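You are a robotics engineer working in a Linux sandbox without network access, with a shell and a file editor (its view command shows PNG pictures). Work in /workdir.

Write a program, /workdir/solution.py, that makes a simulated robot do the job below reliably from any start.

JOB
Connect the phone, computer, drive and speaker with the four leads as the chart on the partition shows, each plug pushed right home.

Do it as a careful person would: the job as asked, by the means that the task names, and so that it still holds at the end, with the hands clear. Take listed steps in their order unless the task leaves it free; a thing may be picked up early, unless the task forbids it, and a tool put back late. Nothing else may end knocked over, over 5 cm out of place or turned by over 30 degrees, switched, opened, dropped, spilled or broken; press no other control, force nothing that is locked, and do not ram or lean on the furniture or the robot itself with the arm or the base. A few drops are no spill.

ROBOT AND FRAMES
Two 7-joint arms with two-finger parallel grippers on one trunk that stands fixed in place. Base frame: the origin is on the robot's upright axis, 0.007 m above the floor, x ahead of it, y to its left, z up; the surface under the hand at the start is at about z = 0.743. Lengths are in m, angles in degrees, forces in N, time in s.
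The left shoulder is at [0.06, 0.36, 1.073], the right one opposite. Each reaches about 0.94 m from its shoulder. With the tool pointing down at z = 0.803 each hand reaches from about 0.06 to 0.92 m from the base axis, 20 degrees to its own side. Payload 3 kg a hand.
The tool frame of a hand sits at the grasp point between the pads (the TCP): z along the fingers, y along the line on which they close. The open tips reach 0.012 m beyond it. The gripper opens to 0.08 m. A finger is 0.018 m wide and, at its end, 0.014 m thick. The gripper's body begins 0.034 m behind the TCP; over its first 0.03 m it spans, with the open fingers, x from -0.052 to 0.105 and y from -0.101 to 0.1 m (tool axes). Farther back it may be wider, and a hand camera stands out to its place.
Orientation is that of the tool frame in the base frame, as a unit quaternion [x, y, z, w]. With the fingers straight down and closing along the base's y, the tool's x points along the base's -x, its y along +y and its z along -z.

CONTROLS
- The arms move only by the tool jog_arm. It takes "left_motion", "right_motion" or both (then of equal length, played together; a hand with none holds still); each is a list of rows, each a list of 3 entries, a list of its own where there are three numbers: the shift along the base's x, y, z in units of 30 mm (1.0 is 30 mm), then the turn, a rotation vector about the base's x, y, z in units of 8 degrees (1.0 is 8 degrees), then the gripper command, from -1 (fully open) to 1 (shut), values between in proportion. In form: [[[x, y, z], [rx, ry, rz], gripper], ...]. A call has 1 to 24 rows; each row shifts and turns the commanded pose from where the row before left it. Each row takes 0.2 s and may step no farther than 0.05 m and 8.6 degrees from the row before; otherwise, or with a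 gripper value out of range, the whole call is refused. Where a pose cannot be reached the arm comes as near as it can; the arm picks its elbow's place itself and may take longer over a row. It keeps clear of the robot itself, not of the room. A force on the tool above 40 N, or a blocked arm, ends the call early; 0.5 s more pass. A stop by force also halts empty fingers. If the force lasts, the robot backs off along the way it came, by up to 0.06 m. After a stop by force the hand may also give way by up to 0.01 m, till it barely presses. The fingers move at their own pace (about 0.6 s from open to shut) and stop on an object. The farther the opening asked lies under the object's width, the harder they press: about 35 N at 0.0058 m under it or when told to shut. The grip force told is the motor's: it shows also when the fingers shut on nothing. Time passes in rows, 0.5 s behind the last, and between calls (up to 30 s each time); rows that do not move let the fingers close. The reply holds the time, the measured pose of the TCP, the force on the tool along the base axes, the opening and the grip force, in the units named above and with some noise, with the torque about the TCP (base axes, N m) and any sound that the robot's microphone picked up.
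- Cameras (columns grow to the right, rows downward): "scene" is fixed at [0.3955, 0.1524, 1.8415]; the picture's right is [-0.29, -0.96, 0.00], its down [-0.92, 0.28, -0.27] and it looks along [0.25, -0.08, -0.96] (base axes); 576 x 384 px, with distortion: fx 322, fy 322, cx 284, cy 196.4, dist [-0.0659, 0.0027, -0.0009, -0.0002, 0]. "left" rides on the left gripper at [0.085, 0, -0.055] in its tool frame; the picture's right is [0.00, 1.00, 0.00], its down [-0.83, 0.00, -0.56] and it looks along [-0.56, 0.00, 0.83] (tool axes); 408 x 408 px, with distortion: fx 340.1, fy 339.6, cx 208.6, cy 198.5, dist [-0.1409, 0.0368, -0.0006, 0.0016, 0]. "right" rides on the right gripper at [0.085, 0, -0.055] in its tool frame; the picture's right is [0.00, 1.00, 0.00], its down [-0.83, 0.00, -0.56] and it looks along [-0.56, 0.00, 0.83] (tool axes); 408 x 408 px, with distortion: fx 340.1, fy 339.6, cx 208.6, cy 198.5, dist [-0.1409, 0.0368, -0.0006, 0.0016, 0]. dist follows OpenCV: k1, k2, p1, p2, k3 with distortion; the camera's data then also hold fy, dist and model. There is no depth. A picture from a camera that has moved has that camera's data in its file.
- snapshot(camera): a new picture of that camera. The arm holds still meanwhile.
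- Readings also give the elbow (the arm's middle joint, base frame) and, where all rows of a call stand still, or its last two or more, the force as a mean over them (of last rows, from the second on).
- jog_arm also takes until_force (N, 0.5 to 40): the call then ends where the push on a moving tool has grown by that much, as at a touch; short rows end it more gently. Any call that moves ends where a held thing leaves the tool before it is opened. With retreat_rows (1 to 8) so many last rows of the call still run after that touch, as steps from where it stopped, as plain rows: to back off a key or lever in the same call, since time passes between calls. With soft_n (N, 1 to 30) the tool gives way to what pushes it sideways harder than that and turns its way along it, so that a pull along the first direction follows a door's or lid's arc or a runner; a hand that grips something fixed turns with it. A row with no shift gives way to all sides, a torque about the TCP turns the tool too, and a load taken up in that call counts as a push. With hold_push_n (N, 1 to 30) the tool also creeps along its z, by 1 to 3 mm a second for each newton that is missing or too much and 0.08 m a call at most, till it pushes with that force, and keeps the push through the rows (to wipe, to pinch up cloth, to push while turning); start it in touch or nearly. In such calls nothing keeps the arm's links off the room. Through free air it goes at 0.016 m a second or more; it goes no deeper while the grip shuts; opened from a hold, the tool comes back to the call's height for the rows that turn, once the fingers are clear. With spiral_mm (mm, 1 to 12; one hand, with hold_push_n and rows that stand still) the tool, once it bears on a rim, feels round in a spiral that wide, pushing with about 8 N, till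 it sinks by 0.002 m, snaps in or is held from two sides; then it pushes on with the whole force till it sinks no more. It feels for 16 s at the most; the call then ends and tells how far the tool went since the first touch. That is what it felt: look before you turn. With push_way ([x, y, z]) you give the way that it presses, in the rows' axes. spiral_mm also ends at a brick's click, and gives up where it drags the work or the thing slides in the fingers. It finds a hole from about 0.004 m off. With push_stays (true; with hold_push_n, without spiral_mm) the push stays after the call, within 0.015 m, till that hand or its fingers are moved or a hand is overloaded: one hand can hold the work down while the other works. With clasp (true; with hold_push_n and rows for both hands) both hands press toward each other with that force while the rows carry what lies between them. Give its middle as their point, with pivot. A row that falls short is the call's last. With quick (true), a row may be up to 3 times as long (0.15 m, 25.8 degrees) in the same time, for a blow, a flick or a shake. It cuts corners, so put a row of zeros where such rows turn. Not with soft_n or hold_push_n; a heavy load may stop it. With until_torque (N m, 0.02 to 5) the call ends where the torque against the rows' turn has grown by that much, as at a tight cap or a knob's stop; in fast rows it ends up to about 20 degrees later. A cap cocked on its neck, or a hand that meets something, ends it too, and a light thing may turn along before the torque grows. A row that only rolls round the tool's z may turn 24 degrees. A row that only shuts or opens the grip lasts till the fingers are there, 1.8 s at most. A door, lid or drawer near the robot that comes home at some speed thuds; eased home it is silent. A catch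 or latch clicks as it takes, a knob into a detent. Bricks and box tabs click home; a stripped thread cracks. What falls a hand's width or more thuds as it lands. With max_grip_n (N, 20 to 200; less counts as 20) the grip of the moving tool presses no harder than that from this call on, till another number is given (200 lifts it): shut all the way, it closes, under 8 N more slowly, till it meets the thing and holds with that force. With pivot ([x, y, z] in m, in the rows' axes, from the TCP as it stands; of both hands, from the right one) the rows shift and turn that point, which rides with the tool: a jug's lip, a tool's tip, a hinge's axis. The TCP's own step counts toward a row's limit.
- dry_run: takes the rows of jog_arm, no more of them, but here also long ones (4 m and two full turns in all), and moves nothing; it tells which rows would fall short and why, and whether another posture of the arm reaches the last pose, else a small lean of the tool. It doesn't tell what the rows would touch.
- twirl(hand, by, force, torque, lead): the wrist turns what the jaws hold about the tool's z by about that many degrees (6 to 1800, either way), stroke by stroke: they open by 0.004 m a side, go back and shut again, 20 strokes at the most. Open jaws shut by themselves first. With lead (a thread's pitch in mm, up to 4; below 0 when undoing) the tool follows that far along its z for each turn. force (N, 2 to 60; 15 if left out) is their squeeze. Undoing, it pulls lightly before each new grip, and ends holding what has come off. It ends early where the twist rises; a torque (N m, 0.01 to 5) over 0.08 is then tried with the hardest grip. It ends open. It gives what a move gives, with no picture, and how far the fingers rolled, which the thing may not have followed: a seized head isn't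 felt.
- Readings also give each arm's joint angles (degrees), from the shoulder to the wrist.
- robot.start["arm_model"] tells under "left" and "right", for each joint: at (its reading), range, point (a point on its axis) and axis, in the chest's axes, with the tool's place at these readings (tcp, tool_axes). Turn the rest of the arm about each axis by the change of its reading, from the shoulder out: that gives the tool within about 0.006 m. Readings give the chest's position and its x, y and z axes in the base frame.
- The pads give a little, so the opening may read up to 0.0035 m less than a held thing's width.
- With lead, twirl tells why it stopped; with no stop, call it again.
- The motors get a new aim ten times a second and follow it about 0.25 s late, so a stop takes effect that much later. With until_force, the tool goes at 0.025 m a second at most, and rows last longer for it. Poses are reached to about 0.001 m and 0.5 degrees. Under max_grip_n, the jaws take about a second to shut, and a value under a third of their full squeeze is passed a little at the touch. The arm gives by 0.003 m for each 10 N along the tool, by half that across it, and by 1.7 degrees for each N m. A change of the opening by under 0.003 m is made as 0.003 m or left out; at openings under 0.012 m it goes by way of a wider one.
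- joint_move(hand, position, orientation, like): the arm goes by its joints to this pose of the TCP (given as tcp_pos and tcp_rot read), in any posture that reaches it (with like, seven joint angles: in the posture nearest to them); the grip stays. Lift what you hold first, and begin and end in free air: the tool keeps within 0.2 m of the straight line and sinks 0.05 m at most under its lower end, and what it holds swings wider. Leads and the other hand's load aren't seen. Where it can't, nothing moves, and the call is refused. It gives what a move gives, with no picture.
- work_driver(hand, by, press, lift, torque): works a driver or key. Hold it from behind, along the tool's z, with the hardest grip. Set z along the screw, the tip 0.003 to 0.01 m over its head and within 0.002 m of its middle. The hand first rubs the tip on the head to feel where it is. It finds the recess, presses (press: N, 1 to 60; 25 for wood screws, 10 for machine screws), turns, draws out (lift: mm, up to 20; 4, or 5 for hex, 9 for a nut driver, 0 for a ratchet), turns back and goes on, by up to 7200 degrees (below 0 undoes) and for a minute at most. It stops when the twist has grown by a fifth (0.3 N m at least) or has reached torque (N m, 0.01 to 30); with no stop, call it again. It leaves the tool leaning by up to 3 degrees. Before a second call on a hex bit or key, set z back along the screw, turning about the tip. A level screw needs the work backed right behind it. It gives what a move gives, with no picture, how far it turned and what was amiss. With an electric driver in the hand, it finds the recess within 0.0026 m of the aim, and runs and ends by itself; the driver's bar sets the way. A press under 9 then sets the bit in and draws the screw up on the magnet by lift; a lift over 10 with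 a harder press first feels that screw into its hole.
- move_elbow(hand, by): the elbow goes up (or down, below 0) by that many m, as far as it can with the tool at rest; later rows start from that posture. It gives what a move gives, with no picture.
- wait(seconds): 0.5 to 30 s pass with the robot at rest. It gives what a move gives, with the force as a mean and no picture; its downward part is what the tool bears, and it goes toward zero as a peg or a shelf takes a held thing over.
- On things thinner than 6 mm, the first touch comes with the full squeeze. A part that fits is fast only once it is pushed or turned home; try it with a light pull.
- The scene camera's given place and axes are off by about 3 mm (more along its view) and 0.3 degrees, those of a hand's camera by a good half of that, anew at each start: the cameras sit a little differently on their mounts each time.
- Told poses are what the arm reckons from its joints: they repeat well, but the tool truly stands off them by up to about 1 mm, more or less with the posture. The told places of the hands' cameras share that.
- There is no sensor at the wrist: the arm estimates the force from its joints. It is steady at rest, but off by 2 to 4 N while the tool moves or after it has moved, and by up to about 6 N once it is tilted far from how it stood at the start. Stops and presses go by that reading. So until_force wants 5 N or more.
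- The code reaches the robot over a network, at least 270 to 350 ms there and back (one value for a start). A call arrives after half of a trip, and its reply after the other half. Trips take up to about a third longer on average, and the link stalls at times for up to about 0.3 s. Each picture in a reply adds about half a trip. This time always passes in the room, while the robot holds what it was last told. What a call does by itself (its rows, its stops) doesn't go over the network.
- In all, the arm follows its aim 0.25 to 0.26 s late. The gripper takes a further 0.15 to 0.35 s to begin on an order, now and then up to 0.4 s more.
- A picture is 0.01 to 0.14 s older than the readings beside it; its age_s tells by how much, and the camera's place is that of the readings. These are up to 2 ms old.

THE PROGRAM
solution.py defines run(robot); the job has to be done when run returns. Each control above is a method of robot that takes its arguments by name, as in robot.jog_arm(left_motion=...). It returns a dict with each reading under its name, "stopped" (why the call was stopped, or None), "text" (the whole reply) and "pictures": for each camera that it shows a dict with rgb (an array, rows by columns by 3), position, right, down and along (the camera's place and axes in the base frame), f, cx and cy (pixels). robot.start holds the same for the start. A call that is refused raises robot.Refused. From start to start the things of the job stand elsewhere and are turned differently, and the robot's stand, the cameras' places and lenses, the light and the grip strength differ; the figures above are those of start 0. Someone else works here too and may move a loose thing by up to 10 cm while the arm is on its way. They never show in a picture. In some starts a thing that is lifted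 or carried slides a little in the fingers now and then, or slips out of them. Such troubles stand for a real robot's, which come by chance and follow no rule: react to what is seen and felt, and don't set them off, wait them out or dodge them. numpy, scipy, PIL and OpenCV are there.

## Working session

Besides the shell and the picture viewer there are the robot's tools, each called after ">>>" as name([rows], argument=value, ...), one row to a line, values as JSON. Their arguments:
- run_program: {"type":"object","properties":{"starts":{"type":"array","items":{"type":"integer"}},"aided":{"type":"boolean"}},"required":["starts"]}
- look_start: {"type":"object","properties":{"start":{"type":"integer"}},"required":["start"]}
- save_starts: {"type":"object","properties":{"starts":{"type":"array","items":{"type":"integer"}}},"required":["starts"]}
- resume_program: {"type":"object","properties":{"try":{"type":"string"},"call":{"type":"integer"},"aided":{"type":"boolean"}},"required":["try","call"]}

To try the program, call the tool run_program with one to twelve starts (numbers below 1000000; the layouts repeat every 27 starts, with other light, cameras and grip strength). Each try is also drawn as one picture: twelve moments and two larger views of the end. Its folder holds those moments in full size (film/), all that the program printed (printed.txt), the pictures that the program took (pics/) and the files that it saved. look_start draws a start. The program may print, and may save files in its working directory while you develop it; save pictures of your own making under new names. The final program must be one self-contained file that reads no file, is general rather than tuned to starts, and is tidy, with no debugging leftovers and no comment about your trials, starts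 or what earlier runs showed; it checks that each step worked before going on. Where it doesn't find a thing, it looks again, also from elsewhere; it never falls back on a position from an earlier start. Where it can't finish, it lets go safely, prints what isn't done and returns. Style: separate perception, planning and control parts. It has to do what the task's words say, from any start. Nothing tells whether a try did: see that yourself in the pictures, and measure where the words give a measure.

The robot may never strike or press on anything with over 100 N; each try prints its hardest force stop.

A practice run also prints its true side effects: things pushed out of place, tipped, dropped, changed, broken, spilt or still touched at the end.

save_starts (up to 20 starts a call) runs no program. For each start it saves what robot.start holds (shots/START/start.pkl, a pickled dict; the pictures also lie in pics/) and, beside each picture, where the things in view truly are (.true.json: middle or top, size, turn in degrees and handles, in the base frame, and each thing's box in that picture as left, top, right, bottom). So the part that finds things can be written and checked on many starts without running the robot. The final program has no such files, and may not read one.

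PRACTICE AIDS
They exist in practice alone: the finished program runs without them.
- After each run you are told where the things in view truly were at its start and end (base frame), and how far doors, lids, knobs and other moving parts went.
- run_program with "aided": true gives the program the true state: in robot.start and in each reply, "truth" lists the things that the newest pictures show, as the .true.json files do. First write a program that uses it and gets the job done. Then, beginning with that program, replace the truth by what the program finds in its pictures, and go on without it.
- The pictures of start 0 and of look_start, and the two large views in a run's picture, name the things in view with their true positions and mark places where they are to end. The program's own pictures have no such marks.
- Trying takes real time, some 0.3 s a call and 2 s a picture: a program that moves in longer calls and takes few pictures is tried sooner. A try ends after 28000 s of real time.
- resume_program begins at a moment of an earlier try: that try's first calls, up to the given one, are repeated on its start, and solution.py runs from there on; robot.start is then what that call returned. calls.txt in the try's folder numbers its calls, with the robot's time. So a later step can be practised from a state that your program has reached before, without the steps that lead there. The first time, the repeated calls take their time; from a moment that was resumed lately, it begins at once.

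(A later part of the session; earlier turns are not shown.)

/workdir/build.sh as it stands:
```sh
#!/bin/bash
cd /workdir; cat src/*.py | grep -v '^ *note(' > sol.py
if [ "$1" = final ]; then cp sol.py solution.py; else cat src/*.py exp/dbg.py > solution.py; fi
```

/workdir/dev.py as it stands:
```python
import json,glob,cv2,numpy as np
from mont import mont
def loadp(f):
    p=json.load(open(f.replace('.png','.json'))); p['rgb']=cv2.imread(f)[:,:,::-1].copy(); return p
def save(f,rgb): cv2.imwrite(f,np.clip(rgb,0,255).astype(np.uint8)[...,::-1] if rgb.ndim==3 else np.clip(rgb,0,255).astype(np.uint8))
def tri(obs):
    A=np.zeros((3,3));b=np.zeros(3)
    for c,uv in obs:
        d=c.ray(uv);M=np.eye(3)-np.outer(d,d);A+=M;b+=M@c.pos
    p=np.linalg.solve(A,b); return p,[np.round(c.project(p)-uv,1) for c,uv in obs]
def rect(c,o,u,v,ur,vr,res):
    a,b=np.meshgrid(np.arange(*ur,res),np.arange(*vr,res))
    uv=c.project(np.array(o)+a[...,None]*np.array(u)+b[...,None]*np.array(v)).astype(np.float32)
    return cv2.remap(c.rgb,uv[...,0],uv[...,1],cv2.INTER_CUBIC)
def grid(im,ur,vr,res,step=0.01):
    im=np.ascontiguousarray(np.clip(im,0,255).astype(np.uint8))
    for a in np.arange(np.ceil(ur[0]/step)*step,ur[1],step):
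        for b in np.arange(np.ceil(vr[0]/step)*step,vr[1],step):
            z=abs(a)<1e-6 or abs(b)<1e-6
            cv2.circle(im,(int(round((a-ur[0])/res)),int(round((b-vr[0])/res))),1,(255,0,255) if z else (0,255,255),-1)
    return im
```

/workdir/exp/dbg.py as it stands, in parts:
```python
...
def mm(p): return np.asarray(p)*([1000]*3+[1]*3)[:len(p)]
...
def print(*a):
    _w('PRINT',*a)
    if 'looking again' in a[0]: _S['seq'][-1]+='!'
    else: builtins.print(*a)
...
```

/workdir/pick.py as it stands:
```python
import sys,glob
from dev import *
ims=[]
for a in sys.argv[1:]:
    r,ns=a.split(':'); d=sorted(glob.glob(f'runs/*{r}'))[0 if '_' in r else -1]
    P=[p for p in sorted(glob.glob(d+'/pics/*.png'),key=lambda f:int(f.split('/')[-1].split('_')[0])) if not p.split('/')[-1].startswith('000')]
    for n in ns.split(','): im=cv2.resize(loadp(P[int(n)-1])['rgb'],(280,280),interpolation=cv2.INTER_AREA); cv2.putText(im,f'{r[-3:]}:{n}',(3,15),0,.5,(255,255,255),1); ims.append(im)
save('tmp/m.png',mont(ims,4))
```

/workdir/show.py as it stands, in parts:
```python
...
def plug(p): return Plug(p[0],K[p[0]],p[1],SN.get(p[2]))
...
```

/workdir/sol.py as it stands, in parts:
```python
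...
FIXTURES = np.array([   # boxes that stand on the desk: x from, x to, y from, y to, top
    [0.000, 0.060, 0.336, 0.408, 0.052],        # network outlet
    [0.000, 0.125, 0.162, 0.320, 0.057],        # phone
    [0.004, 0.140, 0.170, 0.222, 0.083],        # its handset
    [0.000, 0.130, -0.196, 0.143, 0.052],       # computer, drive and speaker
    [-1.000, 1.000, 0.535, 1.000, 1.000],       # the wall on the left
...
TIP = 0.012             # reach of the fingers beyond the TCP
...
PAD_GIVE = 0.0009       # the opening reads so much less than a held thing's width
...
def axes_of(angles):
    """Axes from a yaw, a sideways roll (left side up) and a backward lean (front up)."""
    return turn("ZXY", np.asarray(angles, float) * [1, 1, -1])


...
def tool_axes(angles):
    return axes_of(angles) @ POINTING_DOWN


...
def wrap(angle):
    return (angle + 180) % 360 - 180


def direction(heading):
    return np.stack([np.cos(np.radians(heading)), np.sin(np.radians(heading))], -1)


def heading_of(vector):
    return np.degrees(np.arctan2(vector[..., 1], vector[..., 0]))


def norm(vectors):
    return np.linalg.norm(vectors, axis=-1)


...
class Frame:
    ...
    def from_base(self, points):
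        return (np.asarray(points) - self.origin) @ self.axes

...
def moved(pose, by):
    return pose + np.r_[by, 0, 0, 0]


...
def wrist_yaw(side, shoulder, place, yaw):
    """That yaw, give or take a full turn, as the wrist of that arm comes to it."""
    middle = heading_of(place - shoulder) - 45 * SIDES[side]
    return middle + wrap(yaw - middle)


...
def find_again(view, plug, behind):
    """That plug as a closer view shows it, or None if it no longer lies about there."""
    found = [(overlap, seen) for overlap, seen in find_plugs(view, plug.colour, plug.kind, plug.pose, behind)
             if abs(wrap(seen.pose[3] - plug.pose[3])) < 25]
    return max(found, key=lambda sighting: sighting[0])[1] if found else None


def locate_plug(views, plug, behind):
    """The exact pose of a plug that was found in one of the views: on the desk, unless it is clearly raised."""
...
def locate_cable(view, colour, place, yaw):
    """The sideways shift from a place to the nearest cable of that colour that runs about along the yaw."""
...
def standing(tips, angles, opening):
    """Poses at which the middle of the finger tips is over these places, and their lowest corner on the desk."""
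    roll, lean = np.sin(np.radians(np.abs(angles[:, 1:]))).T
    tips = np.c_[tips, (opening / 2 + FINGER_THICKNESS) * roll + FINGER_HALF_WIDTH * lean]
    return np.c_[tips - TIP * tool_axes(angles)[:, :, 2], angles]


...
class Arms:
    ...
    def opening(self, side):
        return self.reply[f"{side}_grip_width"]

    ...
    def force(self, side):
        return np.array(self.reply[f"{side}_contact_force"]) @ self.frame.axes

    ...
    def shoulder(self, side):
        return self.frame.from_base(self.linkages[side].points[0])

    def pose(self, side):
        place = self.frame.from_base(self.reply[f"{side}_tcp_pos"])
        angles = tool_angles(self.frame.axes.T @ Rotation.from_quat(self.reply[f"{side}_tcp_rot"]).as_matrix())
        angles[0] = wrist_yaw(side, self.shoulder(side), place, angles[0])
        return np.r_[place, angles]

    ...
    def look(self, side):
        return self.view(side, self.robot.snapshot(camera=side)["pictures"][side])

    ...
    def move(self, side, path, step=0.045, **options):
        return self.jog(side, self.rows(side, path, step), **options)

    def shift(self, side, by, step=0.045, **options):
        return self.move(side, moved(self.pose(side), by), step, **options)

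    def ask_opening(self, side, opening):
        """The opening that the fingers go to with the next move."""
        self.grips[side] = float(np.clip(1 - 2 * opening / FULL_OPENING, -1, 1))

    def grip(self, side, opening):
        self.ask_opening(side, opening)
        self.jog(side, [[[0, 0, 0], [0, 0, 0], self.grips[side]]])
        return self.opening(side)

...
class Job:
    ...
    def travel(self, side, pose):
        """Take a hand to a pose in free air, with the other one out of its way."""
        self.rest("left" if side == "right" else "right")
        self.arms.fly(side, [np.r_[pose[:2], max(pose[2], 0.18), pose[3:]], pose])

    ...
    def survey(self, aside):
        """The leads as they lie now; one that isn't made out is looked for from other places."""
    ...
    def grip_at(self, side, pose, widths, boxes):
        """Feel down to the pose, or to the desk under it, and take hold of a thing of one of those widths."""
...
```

```bash
cd /workdir && cat src/c_leads.py
```

```text
# ---- the plugs and leads -------------------------------------------------------------

def find_cartridges(views):
    """Boxes round the ink cartridges and their holder, found by the magenta one; none if it isn't seen."""
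    for view in views:
        hue, chroma, saturation = view.colours
        labels, count = ndimage.label(ndimage.binary_closing(
            (np.abs(wrap(hue + 45)) < 25) & (saturation > 0.35) & (chroma > 0.08), np.ones((7, 7))))
        sizes = np.bincount(labels.ravel())[1:]
        if count and sizes.max() > 100:
            points = view.at_height(np.argwhere(labels == 1 + sizes.argmax())[:, ::-1], 0.042)
            x, y, _ = np.percentile(points, (2, 98), axis=0).mean(0)
            return np.array([[x - 0.024, x + 0.038, y - 0.048, y + 0.086, 0.065],
                             [x - 0.030, x + 0.044, y - 0.059, y + 0.095, 0.020]])
    return np.zeros((0, 5))


def plug_solids(kind):
    """Corners of a plug's nose, body, boot and the start of its cable, and of the space where that goes on."""
    ring, square = direction(np.arange(0, 360, 30)), np.array(list(product((-1, 1), repeat=2)))

    def solid(*sections):
        return np.concatenate([np.c_[np.full(len(section), x), section] for x, section in sections])

    if kind.round:
        body = solid((BODY / 2, ring * kind.width / 2), (-BODY / 2, ring * kind.width / 2))
    else:
        half = np.array([BODY, kind.width, kind.height]) / 2 - 0.0007 * (1 - np.eye(3))
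        body = (np.array(list(product((-1, 1), repeat=3)))[:, None] * half).reshape(-1, 3)
    nose = (ring if kind.round else square) * kind.hole
    end, cable = -BODY / 2 - BOOT, ring * kind.cable / 2
    return (solid((BODY / 2, nose), (BODY / 2 + kind.nose, nose)), body,
            solid((-BODY / 2, ring * kind.boot), (end, 1.2 * cable)), solid((end, cable), (end - 0.005, cable)),
            solid((end - 0.010, ring * 0.005), (end - 0.030, ring * 0.020)))


def plug_hull(kind):
    """Corners of a solid a little larger than a plug's body and nose."""
    body = product((-BODY / 2, BODY / 2 + 0.001), (-kind.width / 2, kind.width / 2), (-0.006, kind.height / 2))
    tip = product((BODY / 2 + kind.nose + 0.001,), (-kind.hole[0], kind.hole[0]), (-0.005, kind.hole[1]))
    return np.array([*body, *tip])


def outline_distance(view, plug, solids, pixels):
    """How many pixels these lie outside the plug's outline."""
    distance = np.inf
    for solid in solids:
        corners = view.project(plug.points(solid))
        hull = corners[cv2.convexHull(corners.astype(np.float32), returnPoints=False)[:, 0]]
        outward = (np.roll(hull, -1, 0) - hull)[:, ::-1] * [1, -1]
        outward /= norm(outward)[:, None] + 1e-9
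        distance = np.minimum(distance, (pixels @ outward.T - (hull * outward).sum(1)).max(1))
    return distance


def fit_plug(views, plug, spread, behind=()):
    """The plug moved so that its outline fits the views, and the overlap reached (0 to 1).

    spread tells how far it may be off along and about its own axes, in the order of a pose.
    """
    nose, *solids, tail = plug_solids(plug.kind)
    spread = np.asarray(spread, float)
    free = np.flatnonzero(spread)

    def posed(x):
        change = np.zeros(6)
        change[free] = x[1:] * spread[free]
        angles = angles_of(axes_of(plug.pose[3:]) @ axes_of(change[3:]))
        return replace(plug, pose=np.r_[plug.points(change[:3]), angles])

    def cover(x):
        moved_plug = posed(x)
        distance = np.concatenate([outline_distance(v, moved_plug, solids, p) for v, p in zip(views, pixels)])
        return 0.5 - 0.5 * np.tanh((distance - 0.3 - 0.3 * x[0]) / blur)

    shown = [view.shown(plug.colour, behind) for view in views]
    x = np.zeros(len(free) + 1)
    for blur in (2.5, 1.3):
        pixels, seen, area = [], [], 0
        for view, mask in zip(views, shown):
            inside = view.covered_by([posed(x).points(solid) for solid in solids])
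            margin = 3 + 0.004 * view.picture["f"] / norm(plug.pose[:3] - view.place)
            near = cv2.distanceTransform((~inside).astype(np.uint8), cv2.DIST_L2, 3) < margin
            nose_first = (view.place - plug.pose[:3])[:2] @ direction(plug.pose[3]) > BODY / 2
            near &= mask & ~view.covered_by([posed(x).points(solid) for solid in (tail, nose)[:1 + nose_first]])
            pixels.append(np.argwhere(near)[:, ::-1].astype(float))
            seen.append(view.shares[plug.colour][near])
            area += cv2.contourArea(cv2.convexHull(view.project(posed(x).points(solids[0])).astype(np.float32)))
        seen = np.concatenate(seen)
        if seen.sum() <= 0.3 * area:
            return plug, 0.0
        x = least_squares(lambda x: np.r_[cover(x) - seen, x], x, method="lm", xtol=1e-3, ftol=1e-4).x
    model = cover(x)
    return posed(x), float(np.minimum(model, seen).sum() / max(np.maximum(model, seen).sum(), 0.9 * area))


def find_plugs(view, colour, kind, around=None, behind=()):
    """(overlap, plug) for all that looks like a plug of that colour on the desk, or around a given place."""
    if around is None:
        xs, ys, z = np.arange(DESK[0], 0.005, 0.002), np.arange(DESK[2], DESK[3], 0.002), kind.height / 2
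    else:
        xs, ys, z = around[0] + np.arange(-0.03, 0.03, 0.002), around[1] + np.arange(-0.03, 0.03, 0.002), around[2]
    grid = plane_grid((0, 0, z), (1, 0, 0), (0, 1, 0), xs, ys)
    share = view.shares[colour] * view.shown(colour, behind)
    thickness = ndimage.gaussian_filter(view.sample(share, grid), 2.5)
    peaks = np.argwhere((thickness == ndimage.maximum_filter(thickness, 11)) & (thickness > 0.4))
    side = kind.width / 2 + 0.007
    marks = np.array([(x, y * kind.width, 1) for x in np.linspace(-0.011, 0.011, 5) for y in (-0.35, 0, 0.35)]
                     + [(x, 0, 1.5) for x in (-0.018, -0.022, -0.026)] + [(x, 0, -1.5) for x in (0.019, 0.023, 0.027)]
                     + [(x, y, -0.7) for x in np.linspace(-0.011, 0.011, 5) for y in (-side, side)])
    poses = np.array([(x, y, 0, yaw, 0, 0) for x in np.arange(-4, 5) * 0.002 for y in np.arange(-4, 5) * 0.002
                      for yaw in range(-180, 180, 10)])
    offsets = poses[:, None, :3] + (marks * [1, 1, 0]) @ axes_of(poses[:, 3:]).transpose(0, 2, 1)
    found = []
    for row, column in sorted(peaks, key=lambda peak: -thickness[tuple(peak)])[:4]:
        best = np.argmax(view.sample(share, grid[row, column] + offsets) @ marks[:, 2])
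        plug = Plug(colour, kind, moved(poses[best], grid[row, column]))
        plug, overlap = fit_plug([view], plug, (0.006, 0.006, 0, 25, 0, 0), behind)
        if overlap > 0.6:
            found.append((overlap, plug))
    return found


def cable_costs(views, plugs, behind):
    """A grid over the desk and, for each of its points, how little it looks like the cable of those plugs."""
    colour = plugs[0].colour
    grid = plane_grid((0, 0, 0.002), (0, 1, 0), (1, 0, 0), np.arange(*DESK[2:], CELL), np.arange(*DESK[:2], CELL))
    for plug in plugs:
        sag = np.clip(norm(grid[..., :2] - plug.pose[:2]) / 0.16, 0, 1)
        grid[..., 2] = np.maximum(grid[..., 2], plug.pose[2] * (0.5 + 0.5 * np.cos(np.pi * sag)))
    own, bare = np.zeros((2, *grid.shape[:2]))
    for view in views:
        hidden = view.fingers | view.covered_by([*behind, *(plug.points(plug_hull(plug.kind)) for plug in plugs)])
        own = np.maximum(own, view.sample(view.strength(colour) * ~hidden, grid))
        bare = np.maximum(bare, view.sample((view.colours[1] < 0.08) & ~hidden, grid))
    return grid, 1 / (4 - 3 * bare + 50 * ramp(own, 0.02, 0.15 if colour == "green" else 0.30) ** 2)


def trace_lead(views, plugs, behind):
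    """The smooth line of a lead's length between two plugs, or from one, and what share of it is seen."""
    grid, costs = cable_costs(views, plugs, behind)
    step, bends = 2 * CELL, np.array([-30, -15, -6, 0, 6, 15, 30])
    tails = [plug.points([-0.028, 0, 0])[:2] for plug in plugs]
    count = round((LEAD_LENGTH - 0.028 * len(plugs)) / step)

    def cells(places):
        return tuple(np.clip(np.round((places - grid[0, 0, :2]) / CELL), 0, np.array(costs.shape) - 1).astype(int).T)

    places, headings, totals = tails[0][None], np.array([plugs[0].pose[3] + 180]), np.zeros(1)
    trail, endings = [], []
    for done in range(1, count + 9):
        parents = np.repeat(np.arange(len(places)), len(bends))
        headings = (headings[:, None] + bends).ravel()
        places = places[parents] + step * direction(headings)
        totals = (totals[:, None] + (bends / 70) ** 2).ravel() + costs[cells(places)]
        too_far = np.maximum(norm(places - tails[-1]) / step - (count + 8 - done), 0) * (len(plugs) - 1)
        order = np.argsort(totals + too_far)
        states = np.c_[places // step, headings % 360 // 30] @ [1e5, 1e2, 1]
        kept = order[np.sort(np.unique(states[order], return_index=True)[1])[:2000]]
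        places, headings, totals = places[kept], headings[kept], totals[kept]
        trail.append((places, parents[kept]))
        final = totals + 0.05 * abs(done - count)
        for plug in plugs[1:]:
            final = final + norm(places - tails[1]) / step + (wrap(headings - plug.pose[3]) / 60) ** 2
        if done > 0.75 * count:
            endings.append((final.min(), done, final.argmin()))
    _, done, index = min(endings)
    path = []
    for places, parents in trail[done - 1::-1]:
        path.insert(0, places[index])
        index = parents[index]
    path = np.array(path)
    retraced = np.tril(norm(path[:, None] - path) < 0.003, -6).any(1)
    line = resample(np.vstack([plugs[0].pose[:3], np.c_[path, grid[cells(path)][:, 2]],
                               *(plug.pose[:3] for plug in plugs[1:])]), 160)
    line[4:-4] = ndimage.gaussian_filter1d(line, 2, axis=0, mode="nearest")[4:-4]
    return resample(line, LINE_POINTS), float(np.mean(ramp(costs[cells(path)], 0.4, 0.15) * ~retraced))


def seated_plug(views, colour, socket):
    """The plug that sits in that socket, right home or part of the way, or None."""
    home = Plug.seated(colour, socket)
    best, best_overlap = None, 0.55
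    for view, out in product(views, (0, socket.kind.nose / 2)):
        plug, overlap = fit_plug([view], replace(home, pose=moved(home.pose, (-out, 0, 0))), (0.004, 0.003, 0, 8, 0, 0))
        x, y, _, yaw = (plug.pose - home.pose)[:4]
        if overlap > best_overlap and -socket.kind.nose < x < 0.006 and abs(y) < 0.004 and abs(yaw) < 12:
            best, best_overlap = replace(home, pose=moved(home.pose, (min(x, 0), 0, 0))), overlap
    return best


def find_lead(views, colour, kind, seated, behind, guess):
    """The lead of that colour, of which the seated plugs are known, or None if it isn't made out.

    With guess, one plug may be hidden: it is taken to lie where the cable goes out of sight.
    """
    loose = []
    found = [sighting for view in views for sighting in find_plugs(view, colour, kind, behind=behind)]
    for overlap, plug in sorted(found, key=lambda sighting: -sighting[0]):
        if all(norm(plug.pose[:2] - other.pose[:2]) > 0.025 for other in seated + [p for _, p in loose]):
            loose.append((overlap, plug))
    best, best_score = None, 0.3
    for choice in combinations(loose[:4], 2 - len(seated)):
        plugs = seated + [plug for _, plug in choice]
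        line, seen = trace_lead(views, plugs, behind)
        misfit = abs(length_of(line) / LEAD_LENGTH - 1)
        score = min(overlap for overlap, _ in choice) + seen - 1 - 1.5 * misfit if choice else 1
        if score > best_score:
            best, best_score = Lead(plugs, line), score
    if guess and not best and (seated or loose):
        plug = seated[0] if seated else loose[0][1]
        line, seen = trace_lead(views, [plug], behind)
        if seen > 0.65:
            end = np.r_[line[-1, :2], kind.height / 2, heading_of(line[-1] - line[-9]), 0, 0]
            best = Lead([plug, Plug(colour, kind, end)], line)
    return best


def mark_layers(views, leads):
    """Note in each lead which others lie on it: at a crossing, the lower one's colour fades."""
    strengths = {colour: np.max([view.sample(view.strength(colour), lead.line[None])[0] for view in views], 0)
                 for colour, lead in leads.items()}
    kept = {colour: ndimage.minimum_filter1d(own, 5) / (np.median(own) + 1e-6) for colour, own in strengths.items()}
    for first, second in combinations(leads, 2):
        for i, j in np.argwhere(crossings(leads[first].line, leads[second].line)):
            lower, upper = (first, second) if kept[first][i] < kept[second][j] else (second, first)
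            leads[lower].under.add(upper)


def find_again(view, plug, behind):
    """That plug as a closer view shows it, or None if it no longer lies about there."""
    found = [(overlap, seen) for overlap, seen in find_plugs(view, plug.colour, plug.kind, plug.pose, behind)
             if abs(wrap(seen.pose[3] - plug.pose[3])) < 25]
    return max(found, key=lambda sighting: sighting[0])[1] if found else None


def locate_plug(views, plug, behind):
    """The exact pose of a plug that was found in one of the views: on the desk, unless it is clearly raised."""
    flat, overlap = fit_plug(views, plug, (0.004, 0.004, 0, 10, 0, 0), behind)
    best, best_overlap = flat if overlap > 0.7 else plug, max(overlap + 0.05, 0.75)
    ray = views[0].place - plug.pose[:3]
    for rise in (0.005, 0.015, 0.025) if overlap < 0.85 else ():
        guess = replace(plug, pose=moved(plug.pose, ray * rise / ray[2]))
        raised, overlap = fit_plug(views, guess, (0.004, 0.004, 0.004, 10, 0, 0), behind)
        if overlap > best_overlap and raised.pose[2] > plug.pose[2] + 0.003:
            best, best_overlap = raised, overlap
    return best


def sight_plug_and_socket(view, plug, hand, socket):
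    """A held plug's pose against the hand, the overlap of its fit, and the socket's offset in y."""
    held, overlap = fit_plug([view], plug, (0.002, 0.001, 0.002, 0, 5, 6))
    hold = carried(held.pose, hand, ORIGIN)
    hidden = view.fingers | view.covered_by([held.points(plug_hull(socket.kind))])
    place, match = locate_socket(view, socket, 0.004, hidden)
    note("socket", off=place - [0, socket.y, SOCKET_HEIGHT], match=match)
    aside = place[1] - socket.y
    # The plug sits midway between the fingers, so where it seems to be shows the camera's squint.
    squint = hold[1] * norm(place - view.place) / norm(held.pose[:3] - view.place) if overlap > 0.6 else aside / 2
    return hold, overlap, (aside - squint) * (match > 0.6)


def locate_cable(view, colour, place, yaw):
    """The sideways shift from a place to the nearest cable of that colour that runs about along the yaw."""
    along, across = axes_of((yaw, 0, 0)).T[:2]
    offsets = np.arange(-0.02, 0.02, 0.0005)
    grid = plane_grid(np.r_[place[:2], 0.003], across, along, offsets, np.linspace(-0.005, 0.005, 7))
    peaks, _ = find_peaks(ndimage.gaussian_filter1d(view.sample(view.shares[colour], grid).mean(0), 3), height=0.35)
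    return across * min(offsets[peaks], key=abs) if len(peaks) else None


def find_snag(view, behind):
    """The heading toward the slack of a lead that hangs on the raised fingers, or None.

    There it looks far thicker than on the desk, and over a greater length than a plug.
    """
    touching = ndimage.binary_dilation(view.fingers, iterations=8)
    hidden = ndimage.binary_dilation(view.covered_by(behind), iterations=8)
    for lead in ((share > 0.5) & ~hidden for share in view.shares.values()):
        thick = ndimage.binary_opening(lead, cv2.getStructuringElement(cv2.MORPH_ELLIPSE, (10, 10)))
        labels, _ = ndimage.label(thick)
        lengths = [norm(np.ptp(np.argwhere(labels == label), axis=0)) for label in np.unique(labels[thick & touching])]
        if max(lengths, default=0) > 110:
            pixels = np.argwhere(lead)
            points = view.at_height(pixels[:, ::-1], thick[tuple(pixels.T)] * 0.7 * view.tcp[2])
            return heading_of(direction(heading_of(points - view.tcp)).mean(0))
    return None
```

```bash
cd /workdir && cat > exp/b4.py <<'EOF'
leads=J.survey(0)
def state(side,plug):
    v=A.look(side); T=[t for t in v.truth or [] if t['name']==plug.colour+' plug']
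    if not T: return 'unseen'
    t=min(T,key=lambda t:norm(A.frame.from_base(t['centre'])-plug.pose[:3])); e=(A.frame.from_base(t['centre'])-plug.pose[:3])@axes_of(plug.pose[3:])
    return f"pic{v.n} {e*1000} yaw {wrap(plug.pose[3]-t['yaw']-90+A.frame.yaw):.0f} tilt {t['tilt']} size {t.get('size')}"
for colour,near,sign in (('yellow',(-.107,.345),1),('blue',(-.083,.411),1),('red',(-.125,.197),1),('red',(-.125,.197),-1),('yellow',(-.24,0),-1)):
    lead=leads[colour]; end=int(np.argmin([norm(p.pose[:2]-near) for p in lead.plugs])); plug=lead.plugs[end]; line=lead.line[::-1] if end else lead.line
    side='left'; place=line[12]; yaw=wrist_yaw(side,A.shoulder(side),place,heading_of(line[10]-line[14]))
    A.ask_opening(side,.03); J.travel(side,np.r_[plug.pose[:2],.10,yaw,0,0]); a=state(side,plug)
    A.move(side,np.r_[place[:2],.06,yaw,0,0]); off=locate_cable(A.look(side),colour,place,yaw)
    way=direction(yaw+90*sign); p=np.r_[place[:2]+off[:2]-.009*way,.024,yaw,0,0]
    A.grip(side,0); A.move(side,p,.006,until_force=8); f0=A.force(side); A.shift(side,(0,0,-.014),.0012,until_force=5); z=A.pose(side)[2]; f1=A.force(side)
    A.move(side,moved(A.pose(side),np.r_[.009*way,-.001]),.001); f2=A.force(side); z2=A.pose(side)[2]
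    A.shift(side,(0,0,.02),.004); A.ask_opening(side,.03); A.move(side,np.r_[plug.pose[:2],.10,yaw,0,0])
    print(f'{colour} {sign}: {a} -> {state(side,plug)} z {z*1e3:.1f} {z2*1e3:.1f} {f0} {f1} {f2}')
J.survey(0)
EOF
python3 mkres.py 030_start297 exp/b4.py
```

```text
(no output)
```

>>> resume_program(try="030_start297", call=245, aided=true)

```text
start 297: the program ran to its end; ended at 704 s after 65 calls; force stops 0; side effects: none; picture: runs/031_start297/film.png
truly, at the start (base frame, m): yellow lead middle [0.59, 0.187, 0.748]; yellow plug middle [0.522, 0.367, 0.749], turned 19.0 degrees; yellow plug middle [0.648, 0.004, 0.749], turned -167.0 degrees; green lead middle [0.513, 0.022, 0.746]; green plug middle [0.524, 0.213, 0.748], turned -6.0 degrees; green plug middle [0.466, -0.163, 0.748], turned 159.0 degrees; blue lead middle [0.606, 0.128, 0.748]; blue plug middle [0.64, 0.31, 0.749], turned 19.0 degrees; blue plug middle [0.572, -0.059, 0.749], turned 178.0 degrees; red lead middle [0.614, 0.032, 0.746]; red plug middle [0.622, 0.222, 0.748], turned 0.0 degrees; red plug middle [0.608, -0.158, 0.748], turned -179.0 degrees; ink cartridge middle [0.587, -0.222, 0.774], turned -87.0 degrees; ink cartridge middle [0.586, -0.256, 0.774], turned 93.0 degrees; ink cartridge middle [0.591, -0.29, 0.774], turned -87.0 degrees; ink cartridge middle [0.589, -0.323, 0.774], turned 93.0 degrees
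truly, at the end (base frame, m): yellow lead middle [0.479, 0.181, 0.752]; yellow plug middle [0.557, 0.356, 0.75], turned -118.0 degrees; yellow plug middle [0.434, -0.003, 0.751], turned -88.0 degrees; green lead middle [0.558, -0.035, 0.752]; green plug middle [0.518, 0.145, 0.748], turned -7.0 degrees; green plug middle [0.685, -0.146, 0.77], turned -88.0 degrees; blue lead middle [0.439, 0.33, 0.749]; blue plug middle [0.579, 0.439, 0.749], turned -60.0 degrees; blue plug middle [0.397, 0.16, 0.749], turned -173.0 degrees; red lead middle [0.576, 0.031, 0.762]; red plug middle [0.538, 0.204, 0.752], turned 155.0 degrees; red plug middle [0.678, -0.06, 0.77], turned -84.0 degrees; ink cartridge middle [0.587, -0.222, 0.774], turned -87.0 degrees; ink cartridge middle [0.586, -0.256, 0.774], turned 93.0 degrees; ink cartridge middle [0.591, -0.29, 0.774], turned -87.0 degrees; cartridge holder middle [0.588, -0.273, 0.752], turned -87.0 degrees
yellow 1: pic3 [ 2.3 -1.   0.3] yaw 157 tilt 90 size [0.014, 0.012, 0.051] -> pic5 [1.3 7.9 0.3] yaw 124 tilt 90 size [0.014, 0.012, 0.051] z 15.5 15.7 [-0.2  0.1  1.5] [ 0.3 -0.   3.3] [ 2.2 -1.4  4.4]
blue 1: pic6 [ 2.5 -0.9  0.3] yaw -89 tilt 90 size [0.014, 0.012, 0.051] -> pic8 [ 2.4 20.  -0.7] yaw -14 tilt 90 size [0.014, 0.012, 0.051] z 15.9 15.6 [-0.2 -0.6  0.7] [ 1.1 -0.1  3.3] [ 2.  -1.4  4.6]
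red 1: pic9 [ 1.8 -0.4  3.3] yaw -155 tilt 90 size [0.017, 0.01, 0.047] -> pic11 [ 2.4 13.9  3.3] yaw -165 tilt 90 size [0.017, 0.01, 0.047] z 15.8 15.7 [0.1 1.2 2.3] [-0.3  0.6  3. ] [0.7 0.2 4.9]
red -1: pic12 [ 2.4 13.9  3.3] yaw -165 tilt 90 size [0.017, 0.01, 0.047] -> pic14 [ 2.4 13.9  3.3] yaw -165 tilt 90 size [0.017, 0.01, 0.047] z 22.2 22.1 [-1.2 -0.5  2.4] [ 0.8 -0.   3.6] [0.6 1.6 3.1]
yellow -1: pic15 [3.1 0.7 2.3] yaw -89 tilt 96 size [0.014, 0.012, 0.051] -> pic17 [  1.  -12.1   1.3] yaw -83 tilt 95 size [0.014, 0.012, 0.051] z 15.7 15.7 [0.5 0.3 0.9] [ 1.4 -0.1  2.1] [1.4 0.9 4.7]
> real 90 cpu 6 elbow 0.39
```

```bash
cd /workdir && ls runs/031_start297/pics | head -50 | tr '\n' ' '; python3 pick.py 031_start297:3,5,6,8,9,11,15,17,1,2,18,19
```

```text
291_left.json 291_left.png 292_right.json 292_right.png 296_left.json 296_left.png 298_left.json 298_left.png 305_left.json 305_left.png 307_left.json 307_left.png 309_left.json 309_left.png 317_left.json 317_left.png 319_left.json 319_left.png 321_left.json 321_left.png 328_left.json 328_left.png 330_left.json 330_left.png 332_left.json 332_left.png 340_left.json 340_left.png 343_left.json 343_left.png 345_left.json 345_left.png 352_left.json 352_left.png 355_left.json 355_left.png 356_right.json 356_right.png 
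```

View /workdir/tmp/m.png

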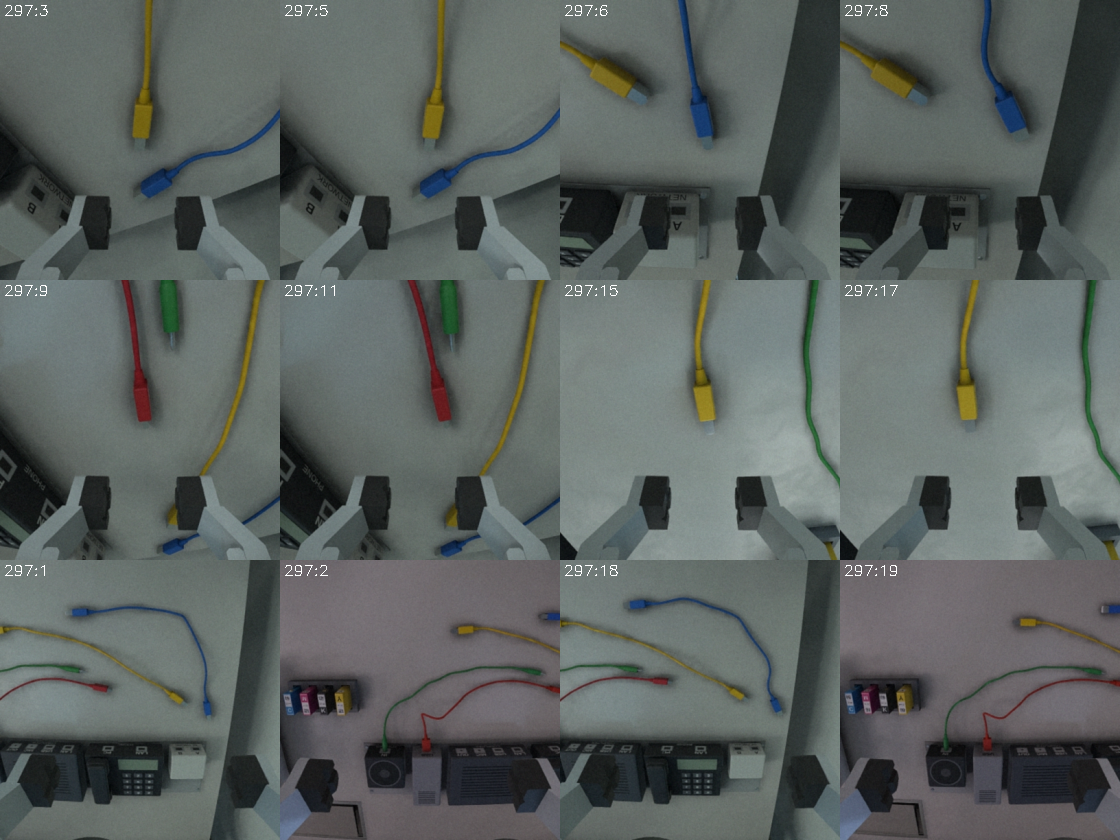

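```bash
cd /workdir && cat > exp/b4.py <<'EOF'
def state(side,plug):
    v=A.look(side); T=[t for t in v.truth or [] if t['name']==plug.colour+' plug' and norm(A.frame.from_base(t['centre'])-plug.pose[:3])<.08]
    if not T: return f'pic{v.n} unseen'
    t=T[0]; e=(A.frame.from_base(t['centre'])-plug.pose[:3])@axes_of(plug.pose[3:])
    return f"pic{v.n} {e[1:]*1000} yaw {wrap(plug.pose[3]-t['yaw']-90+A.frame.yaw):.0f}"
for colour,near,sign in (('yellow',(-.107,.345),1),('red',(-.125,.197),-1)):
    lead=J.survey(0)[colour]; end=int(np.argmin([norm(p.pose[:2]-near) for p in lead.plugs])); plug=lead.plugs[end]; line=lead.line[::-1] if end else lead.line
    side='left'; place=line[10]; yaw=wrist_yaw(side,A.shoulder(side),place,heading_of(line[8]-line[12])); hy=yaw-90
    A.ask_opening(side,.03); J.travel(side,np.r_[place[:2],.08,hy,0,0]); print(colour+state(side,plug))
    off=locate_cable(A.look(side),colour,place,yaw)
    way=direction(yaw+90*sign); p=np.r_[place[:2]+off[:2]-.005*way-.005*direction(yaw),.024,hy,0,0]
    A.grip(side,0); A.move(side,p,.006,until_force=8); A.shift(side,(0,0,-.014),.0012,until_force=5); p=A.pose(side)
    for i in range(1,7):
        A.move(side,moved(p,np.r_[.003*i*way,-.0015]),.001); print(f'  {i*3} {state(side,plug)} z {A.pose(side)[2]*1e3:.1f} {A.force(side)}')
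    A.shift(side,(0,0,.02),.004); print('  up '+state(side,plug)); A.shift(side,(0,0,.1))
EOF
python3 mkres.py 030_start297 exp/b4.py
```

```text
(no output)
```

>>> resume_program(try="030_start297", call=245, aided=true)

```text
start 297: the program ran to its end; ended at 668 s after 52 calls; force stops 0; side effects: none; picture: runs/032_start297/film.png
truly, at the start (base frame, m): yellow lead middle [0.59, 0.187, 0.748]; yellow plug middle [0.522, 0.367, 0.749], turned 19.0 degrees; yellow plug middle [0.648, 0.004, 0.749], turned -167.0 degrees; green lead middle [0.513, 0.022, 0.746]; green plug middle [0.524, 0.213, 0.748], turned -6.0 degrees; green plug middle [0.466, -0.163, 0.748], turned 159.0 degrees; blue lead middle [0.606, 0.128, 0.748]; blue plug middle [0.64, 0.31, 0.749], turned 19.0 degrees; blue plug middle [0.572, -0.059, 0.749], turned 178.0 degrees; red lead middle [0.614, 0.032, 0.746]; red plug middle [0.622, 0.222, 0.748], turned 0.0 degrees; red plug middle [0.608, -0.158, 0.748], turned -179.0 degrees; ink cartridge middle [0.587, -0.222, 0.774], turned -87.0 degrees; ink cartridge middle [0.586, -0.256, 0.774], turned 93.0 degrees; ink cartridge middle [0.591, -0.29, 0.774], turned -87.0 degrees; ink cartridge middle [0.589, -0.323, 0.774], turned 93.0 degrees
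truly, at the end (base frame, m): yellow lead middle [0.477, 0.184, 0.752]; yellow plug middle [0.544, 0.362, 0.75], turned 158.0 degrees; green lead middle [0.558, -0.034, 0.752]; green plug middle [0.518, 0.146, 0.748], turned -8.0 degrees; green plug middle [0.685, -0.146, 0.77], turned -88.0 degrees; blue lead middle [0.443, 0.329, 0.751]; blue plug middle [0.585, 0.419, 0.75], turned 15.0 degrees; blue plug middle [0.41, 0.162, 0.75], turned 177.0 degrees; red lead middle [0.584, 0.034, 0.762]; red plug middle [0.565, 0.209, 0.752], turned 135.0 degrees; red plug middle [0.678, -0.06, 0.77], turned -84.0 degrees; ink cartridge middle [0.587, -0.222, 0.774], turned -87.0 degrees; ink cartridge middle [0.586, -0.256, 0.774], turned 93.0 degrees; cartridge holder middle [0.588, -0.273, 0.752], turned -87.0 degrees
yellowpic3 [-1.   0.3] yaw 157
  3 pic5 [0.7 3.3] yaw 92 z 15.8 [ 2.5 -1.   6.4]
  6 pic6 [3.8 3.3] yaw 93 z 15.6 [ 4.2 -0.5  8.7]
  9 pic7 [6.  4.3] yaw 93 z 15.6 [ 4.7 -1.5 10.4]
  12 pic8 [9.1 4.3] yaw 93 z 15.4 [ 4.4 -0.5 12.6]
  15 pic9 [11.8  4.3] yaw 93 z 15.4 [ 5.9 -3.1 13.6]
  18 pic10 [14.9  4.3] yaw 94 z 15.4 [ 7.8 -4.1 16.4]
  up pic11 [21.5  0.3] yaw 169
redpic14 [-0.2  3.3] yaw -155
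  3 pic16 [-0.7  8.3] yaw -96 z 15.7 [-1.7  2.1  5.6]
  6 pic17 [-3.7  8.3] yaw -99 z 15.4 [-3.4  0.3 10.5]
  9 pic18 [-8.   8.3] yaw -96 z 15.3 [-5.   2.6 17.6]
  12 pic19 [-9.9  7.3] yaw -97 z 15.5 [-2.4  0.5  9.8]
  15 pic20 [-14.    8.3] yaw -94 z 15.8 [0.3 1.3 1.6]
  18 pic21 [-20.3   8.3] yaw -89 z 16.1 [0.7 1.3 6. ]
  up pic22 [-14.    3.3] yaw -179
> real 79 cpu 6 elbow 0.39
```

```bash
cd /workdir && python3 pick.py 032_start297:3,5,10,11,14,16,21,22
```

```text
(no output)
```

View /workdir/tmp/m.png

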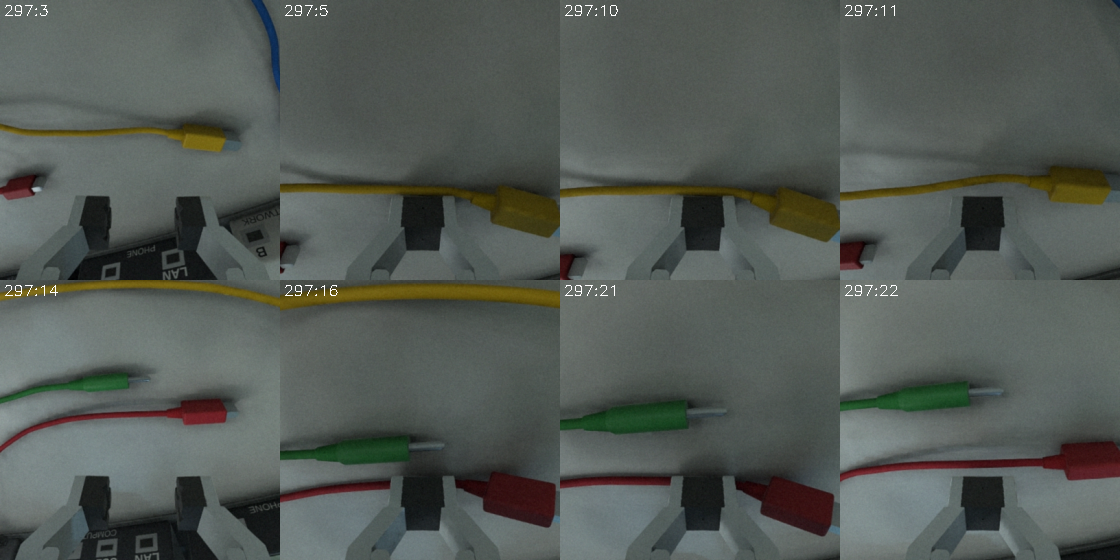

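```bash
cd /workdir && cat > exp/b4.py <<'EOF'
def state(side,plug):
    v=A.look(side); T=[t for t in v.truth or [] if t['name']==plug.colour+' plug' and norm(A.frame.from_base(t['centre'])-plug.pose[:3])<.08]
    if not T: return f'pic{v.n} unseen'
    t=T[0]; e=(A.frame.from_base(t['centre'])-plug.pose[:3])@axes_of(plug.pose[3:])
    return f"pic{v.n} {e*1000} yaw {wrap(plug.pose[3]-t['yaw']-90+A.frame.yaw):.0f}"
for colour,near,sign in (('yellow',(-.107,.345),1),('red',(-.125,.197),-1),('blue',(-.083,.411),-1),('yellow',(-.24,0),-1)):
    lead=J.survey(0)[colour]; end=int(np.argmin([norm(p.pose[:2]-near) for p in lead.plugs])); plug=lead.plugs[end]; kind=plug.kind
    side='left'; yaw=wrist_yaw(side,A.shoulder(side),plug.pose[:3],plug.pose[3])
    A.ask_opening(side,kind.width+.012); J.travel(side,np.r_[plug.pose[:2],.06,yaw,0,10]); v=A.look(side); plug=locate_plug([v],find_again(v,plug,()) or plug,()); print(colour+state(side,plug))
    g=standing(plug.pose[None,:2],np.array([[yaw,0,10.]]),kind.width+.012)[0]
    J.grip_at(side,g,(kind.width,kind.height),FIXTURES); w=A.opening(side)
    if w<(kind.width+kind.height)/2-PAD_GIVE:
        way=direction(yaw+90*sign); start=A.pose(side); o=A.grip(side,kind.width+.007)
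        above=np.r_[(kind.height/2-.0035-o/2)*way,kind.width+.006]
        A.move(side,[moved(start,above*[0,0,1]),moved(start,above)],.004); A.shift(side,(0,0,-.012),.001,until_force=5); top=A.pose(side)
        print(f'  w {w} o {o} top {mm(top-start)[2]:.1f} {state(side,plug)}')
        arc=kind.width*direction(np.arange(105,14,-15)); arc=arc-arc[0]
        for x,z in arc[1:]:
            A.move(side,moved(top,np.r_[x*way,z-.001]),.001); print(f'  {x*1e3:.0f} {z*1e3:.0f} {state(side,plug)} {A.force(side)}')
        print(f'  grip {A.grip(side,0)} {state(side,plug)}')
    A.grip(side,.026); A.shift(side,(0,0,.05),.006); print('  up '+state(side,plug)); A.shift(side,(0,0,.1))
EOF
python3 mkres.py 030_start297 exp/b4.py
```

```text
(no output)
```

>>> resume_program(try="030_start297", call=245, aided=true)

```text
start 297: the program ran to its end; ended at 810 s after 141 calls; force stops 0; side effects: none; picture: runs/033_start297/film.png
truly, at the start (base frame, m): yellow lead middle [0.59, 0.187, 0.748]; yellow plug middle [0.522, 0.367, 0.749], turned 19.0 degrees; yellow plug middle [0.648, 0.004, 0.749], turned -167.0 degrees; green lead middle [0.513, 0.022, 0.746]; green plug middle [0.524, 0.213, 0.748], turned -6.0 degrees; green plug middle [0.466, -0.163, 0.748], turned 159.0 degrees; blue lead middle [0.606, 0.128, 0.748]; blue plug middle [0.64, 0.31, 0.749], turned 19.0 degrees; blue plug middle [0.572, -0.059, 0.749], turned 178.0 degrees; red lead middle [0.614, 0.032, 0.746]; red plug middle [0.622, 0.222, 0.748], turned 0.0 degrees; red plug middle [0.608, -0.158, 0.748], turned -179.0 degrees; ink cartridge middle [0.587, -0.222, 0.774], turned -87.0 degrees; ink cartridge middle [0.586, -0.256, 0.774], turned 93.0 degrees;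 ink cartridge middle [0.591, -0.29, 0.774], turned -87.0 degrees; ink cartridge middle [0.589, -0.323, 0.774], turned 93.0 degrees
truly, at the end (base frame, m): yellow lead middle [0.479, 0.183, 0.752]; yellow plug middle [0.438, -0.001, 0.752], turned -87.0 degrees; green lead middle [0.558, -0.034, 0.752]; green plug middle [0.518, 0.146, 0.748], turned -8.0 degrees; green plug middle [0.685, -0.146, 0.77], turned -88.0 degrees; blue lead middle [0.442, 0.324, 0.75]; blue plug middle [0.41, 0.16, 0.75], turned -178.0 degrees; red lead middle [0.58, 0.031, 0.762]; red plug middle [0.561, 0.204, 0.752], turned 143.0 degrees; red plug middle [0.678, -0.06, 0.77], turned -84.0 degrees; ink cartridge middle [0.587, -0.222, 0.774], turned -87.0 degrees; ink cartridge middle [0.586, -0.256, 0.774], turned 93.0 degrees; cartridge holder middle [0.588, -0.273, 0.752], turned -87.0 degrees; ink cartridge middle [0.591, -0.29, 0.774], turned -87.0 degrees; ink cartridge middle [0.589, -0.323, 0.774], turned 93.0 degrees
yellowpic4 [ 0.4 -0.9  0.3] yaw 158
  w 0.0117 o 0.0207 top 13.8 pic5 [0.7 0.5 0.3] yaw 86
  4 0 pic6 [0.2 1.4 1.3] yaw 180 [0.8 1.4 3.7]
  7 0 pic7 [0.5 2.8 2.3] yaw -179 [-2.9  1.1  6.5]
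  11 -1 pic8 [ 1.8 -1.2  0.3] yaw -162 [1.  1.6 0.9]
  14 -4 pic9 [2.4 1.6 0.3] yaw 179 [0.  0.4 1.4]
  16 -7 pic10 [2.2 3.8 0.3] yaw 160 [0.4 0.2 2.2]
  17 -10 pic11 [2.5 5.2 0.3] yaw 141 [1.3 1.6 0.6]
  grip 0.0117 pic12 [2.  9.7 0.3] yaw 13
  up pic13 [2.  9.7 0.3] yaw 125
redpic17 [-7.  -1.   3.3] yaw -153
  w 0.0094 o 0.0245 top 17.0 pic18 [-7.1 -0.   3.3] yaw -179
  4 1 pic19 [-6.8 -2.   3.3] yaw -179 [0.3 1.3 4.6]
  9 0 pic20 [-7.5 -4.1  4.3] yaw -179 [-0.3  0.7  5.5]
  13 -2 pic21 [-6.5  3.1  3.3] yaw -157 [ 0.2 -0.3  1.1]
  16 -4 pic22 [-5.3  1.3  3.3] yaw 179 [-0.9  1.3  2.2]
  19 -8 pic23 [-3.7 -2.6  3.3] yaw -178 [0.4 2.2 0.9]
  21 -12 pic24 [-3.6 -3.5  3.3] yaw -154 [0.  2.3 1.6]
  grip 0.0094 pic25 [ -2.6 -10.5   3.3] yaw -174
  up pic26 [-2.7 -9.5  3.3] yaw -151
bluepic30 [ 0.5 -0.7  0.3] yaw -90
  w 0.0117 o 0.0207 top 13.8 pic31 [ 0.5 -0.7  0.3] yaw -180
  4 0 pic32 [ 0.3 -1.7  1.3] yaw -172 [1.1 2.1 5. ]
  7 0 pic33 [-0.5 -4.6  2.3] yaw -180 [1.1 0.2 5.1]
  11 -1 pic34 [-0.2  0.5  2.3] yaw -91 [-0.8 -0.2  0.9]
  14 -4 pic35 [-1.  -2.4  1.3] yaw -91 [-0.7  0.5  1.8]
  16 -7 pic36 [-0.5 -4.6  1.3] yaw -91 [-0.6  0.8  0.6]
  17 -10 pic37 [-0.8 -5.5  1.3] yaw -91 [0.6 1.1 2.4]
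  grip 0.0116 pic38 [-0.9 -9.7  1.3] yaw -89
  up pic39 [-0.9 -9.7  1.3] yaw -92
yellowpic43 [-2.1 -1.1  2.3] yaw -90
  w 0.0117 o 0.0207 top 14.0 pic44 [-3.1 -0.   0.3] yaw -156
  4 0 pic45 [-3.1 -1.   1.3] yaw -179 [1.6 0.7 5. ]
  7 0 pic46 [-3.3 -3.   2.3] yaw -179 [0.7 1.1 6.1]
  11 -1 pic47 [-2.1 -1.1  2.3] yaw -88 [ 1.4 -0.8  2.5]
  14 -4 pic48 [-2.2 -2.1  2.3] yaw -88 [ 1.9 -0.6  3. ]
  16 -7 pic49 [-2.3 -4.1  2.3] yaw -87 [ 0.3 -0.4  1.9]
  17 -10 pic50 [-2.4 -5.1  2.3] yaw -87 [ 0.1 -0.7  2.1]
  grip 0.0117 pic51 [-3.6 -9.   2.3] yaw -89
  up pic52 [-3.6 -9.   2.3] yaw -89
> real 162 cpu 13 elbow 0.39
```

```bash
cd /workdir && python3 - <<'EOF'
s=open('exp/b4.py').read()
a=s.index("        way=direction(yaw+90*sign); start"); b=s.index("    A.grip(side,.026)")
s=s[:a]+'''        way=direction(yaw+90*sign); start=A.pose(side); tip=start[:3]+TIP*tool_axes(start[3:])[:,2]; A.grip(side,kind.width+.007); r=17
        above=moved(standing(tip[None,:2]+(kind.height/2-.009)*way,np.array([[yaw,-sign*r,0.]]),0)[0],(0,0,kind.width+.004))
        A.shift(side,(0,0,.024),.004); A.grip(side,0); A.move(side,above,.004); A.shift(side,(0,0,-.014),.001,until_force=5); top=A.pose(side)
        print(f'  w {w} top {mm(top-above)[2]:.1f} {state(side,plug)}')
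        for ph in (17,32,47,62,77,90):
            x,z=kind.width*(direction(90-ph)-[0,1])+kind.height*(direction(-r)-direction(-ph))
            A.move(side,moved(top,np.r_[x*way,z-.001]),.001); print(f'  {x*1e3:.0f} {z*1e3:.0f} {state(side,plug)} {A.force(side)}')
        A.shift(side,(0,0,.02),.003)
'''+s[b:]
open('exp/b4.py','w').write(s)
EOF
python3 mkres.py 030_start297 exp/b4.py
```

```text
(no output)
```

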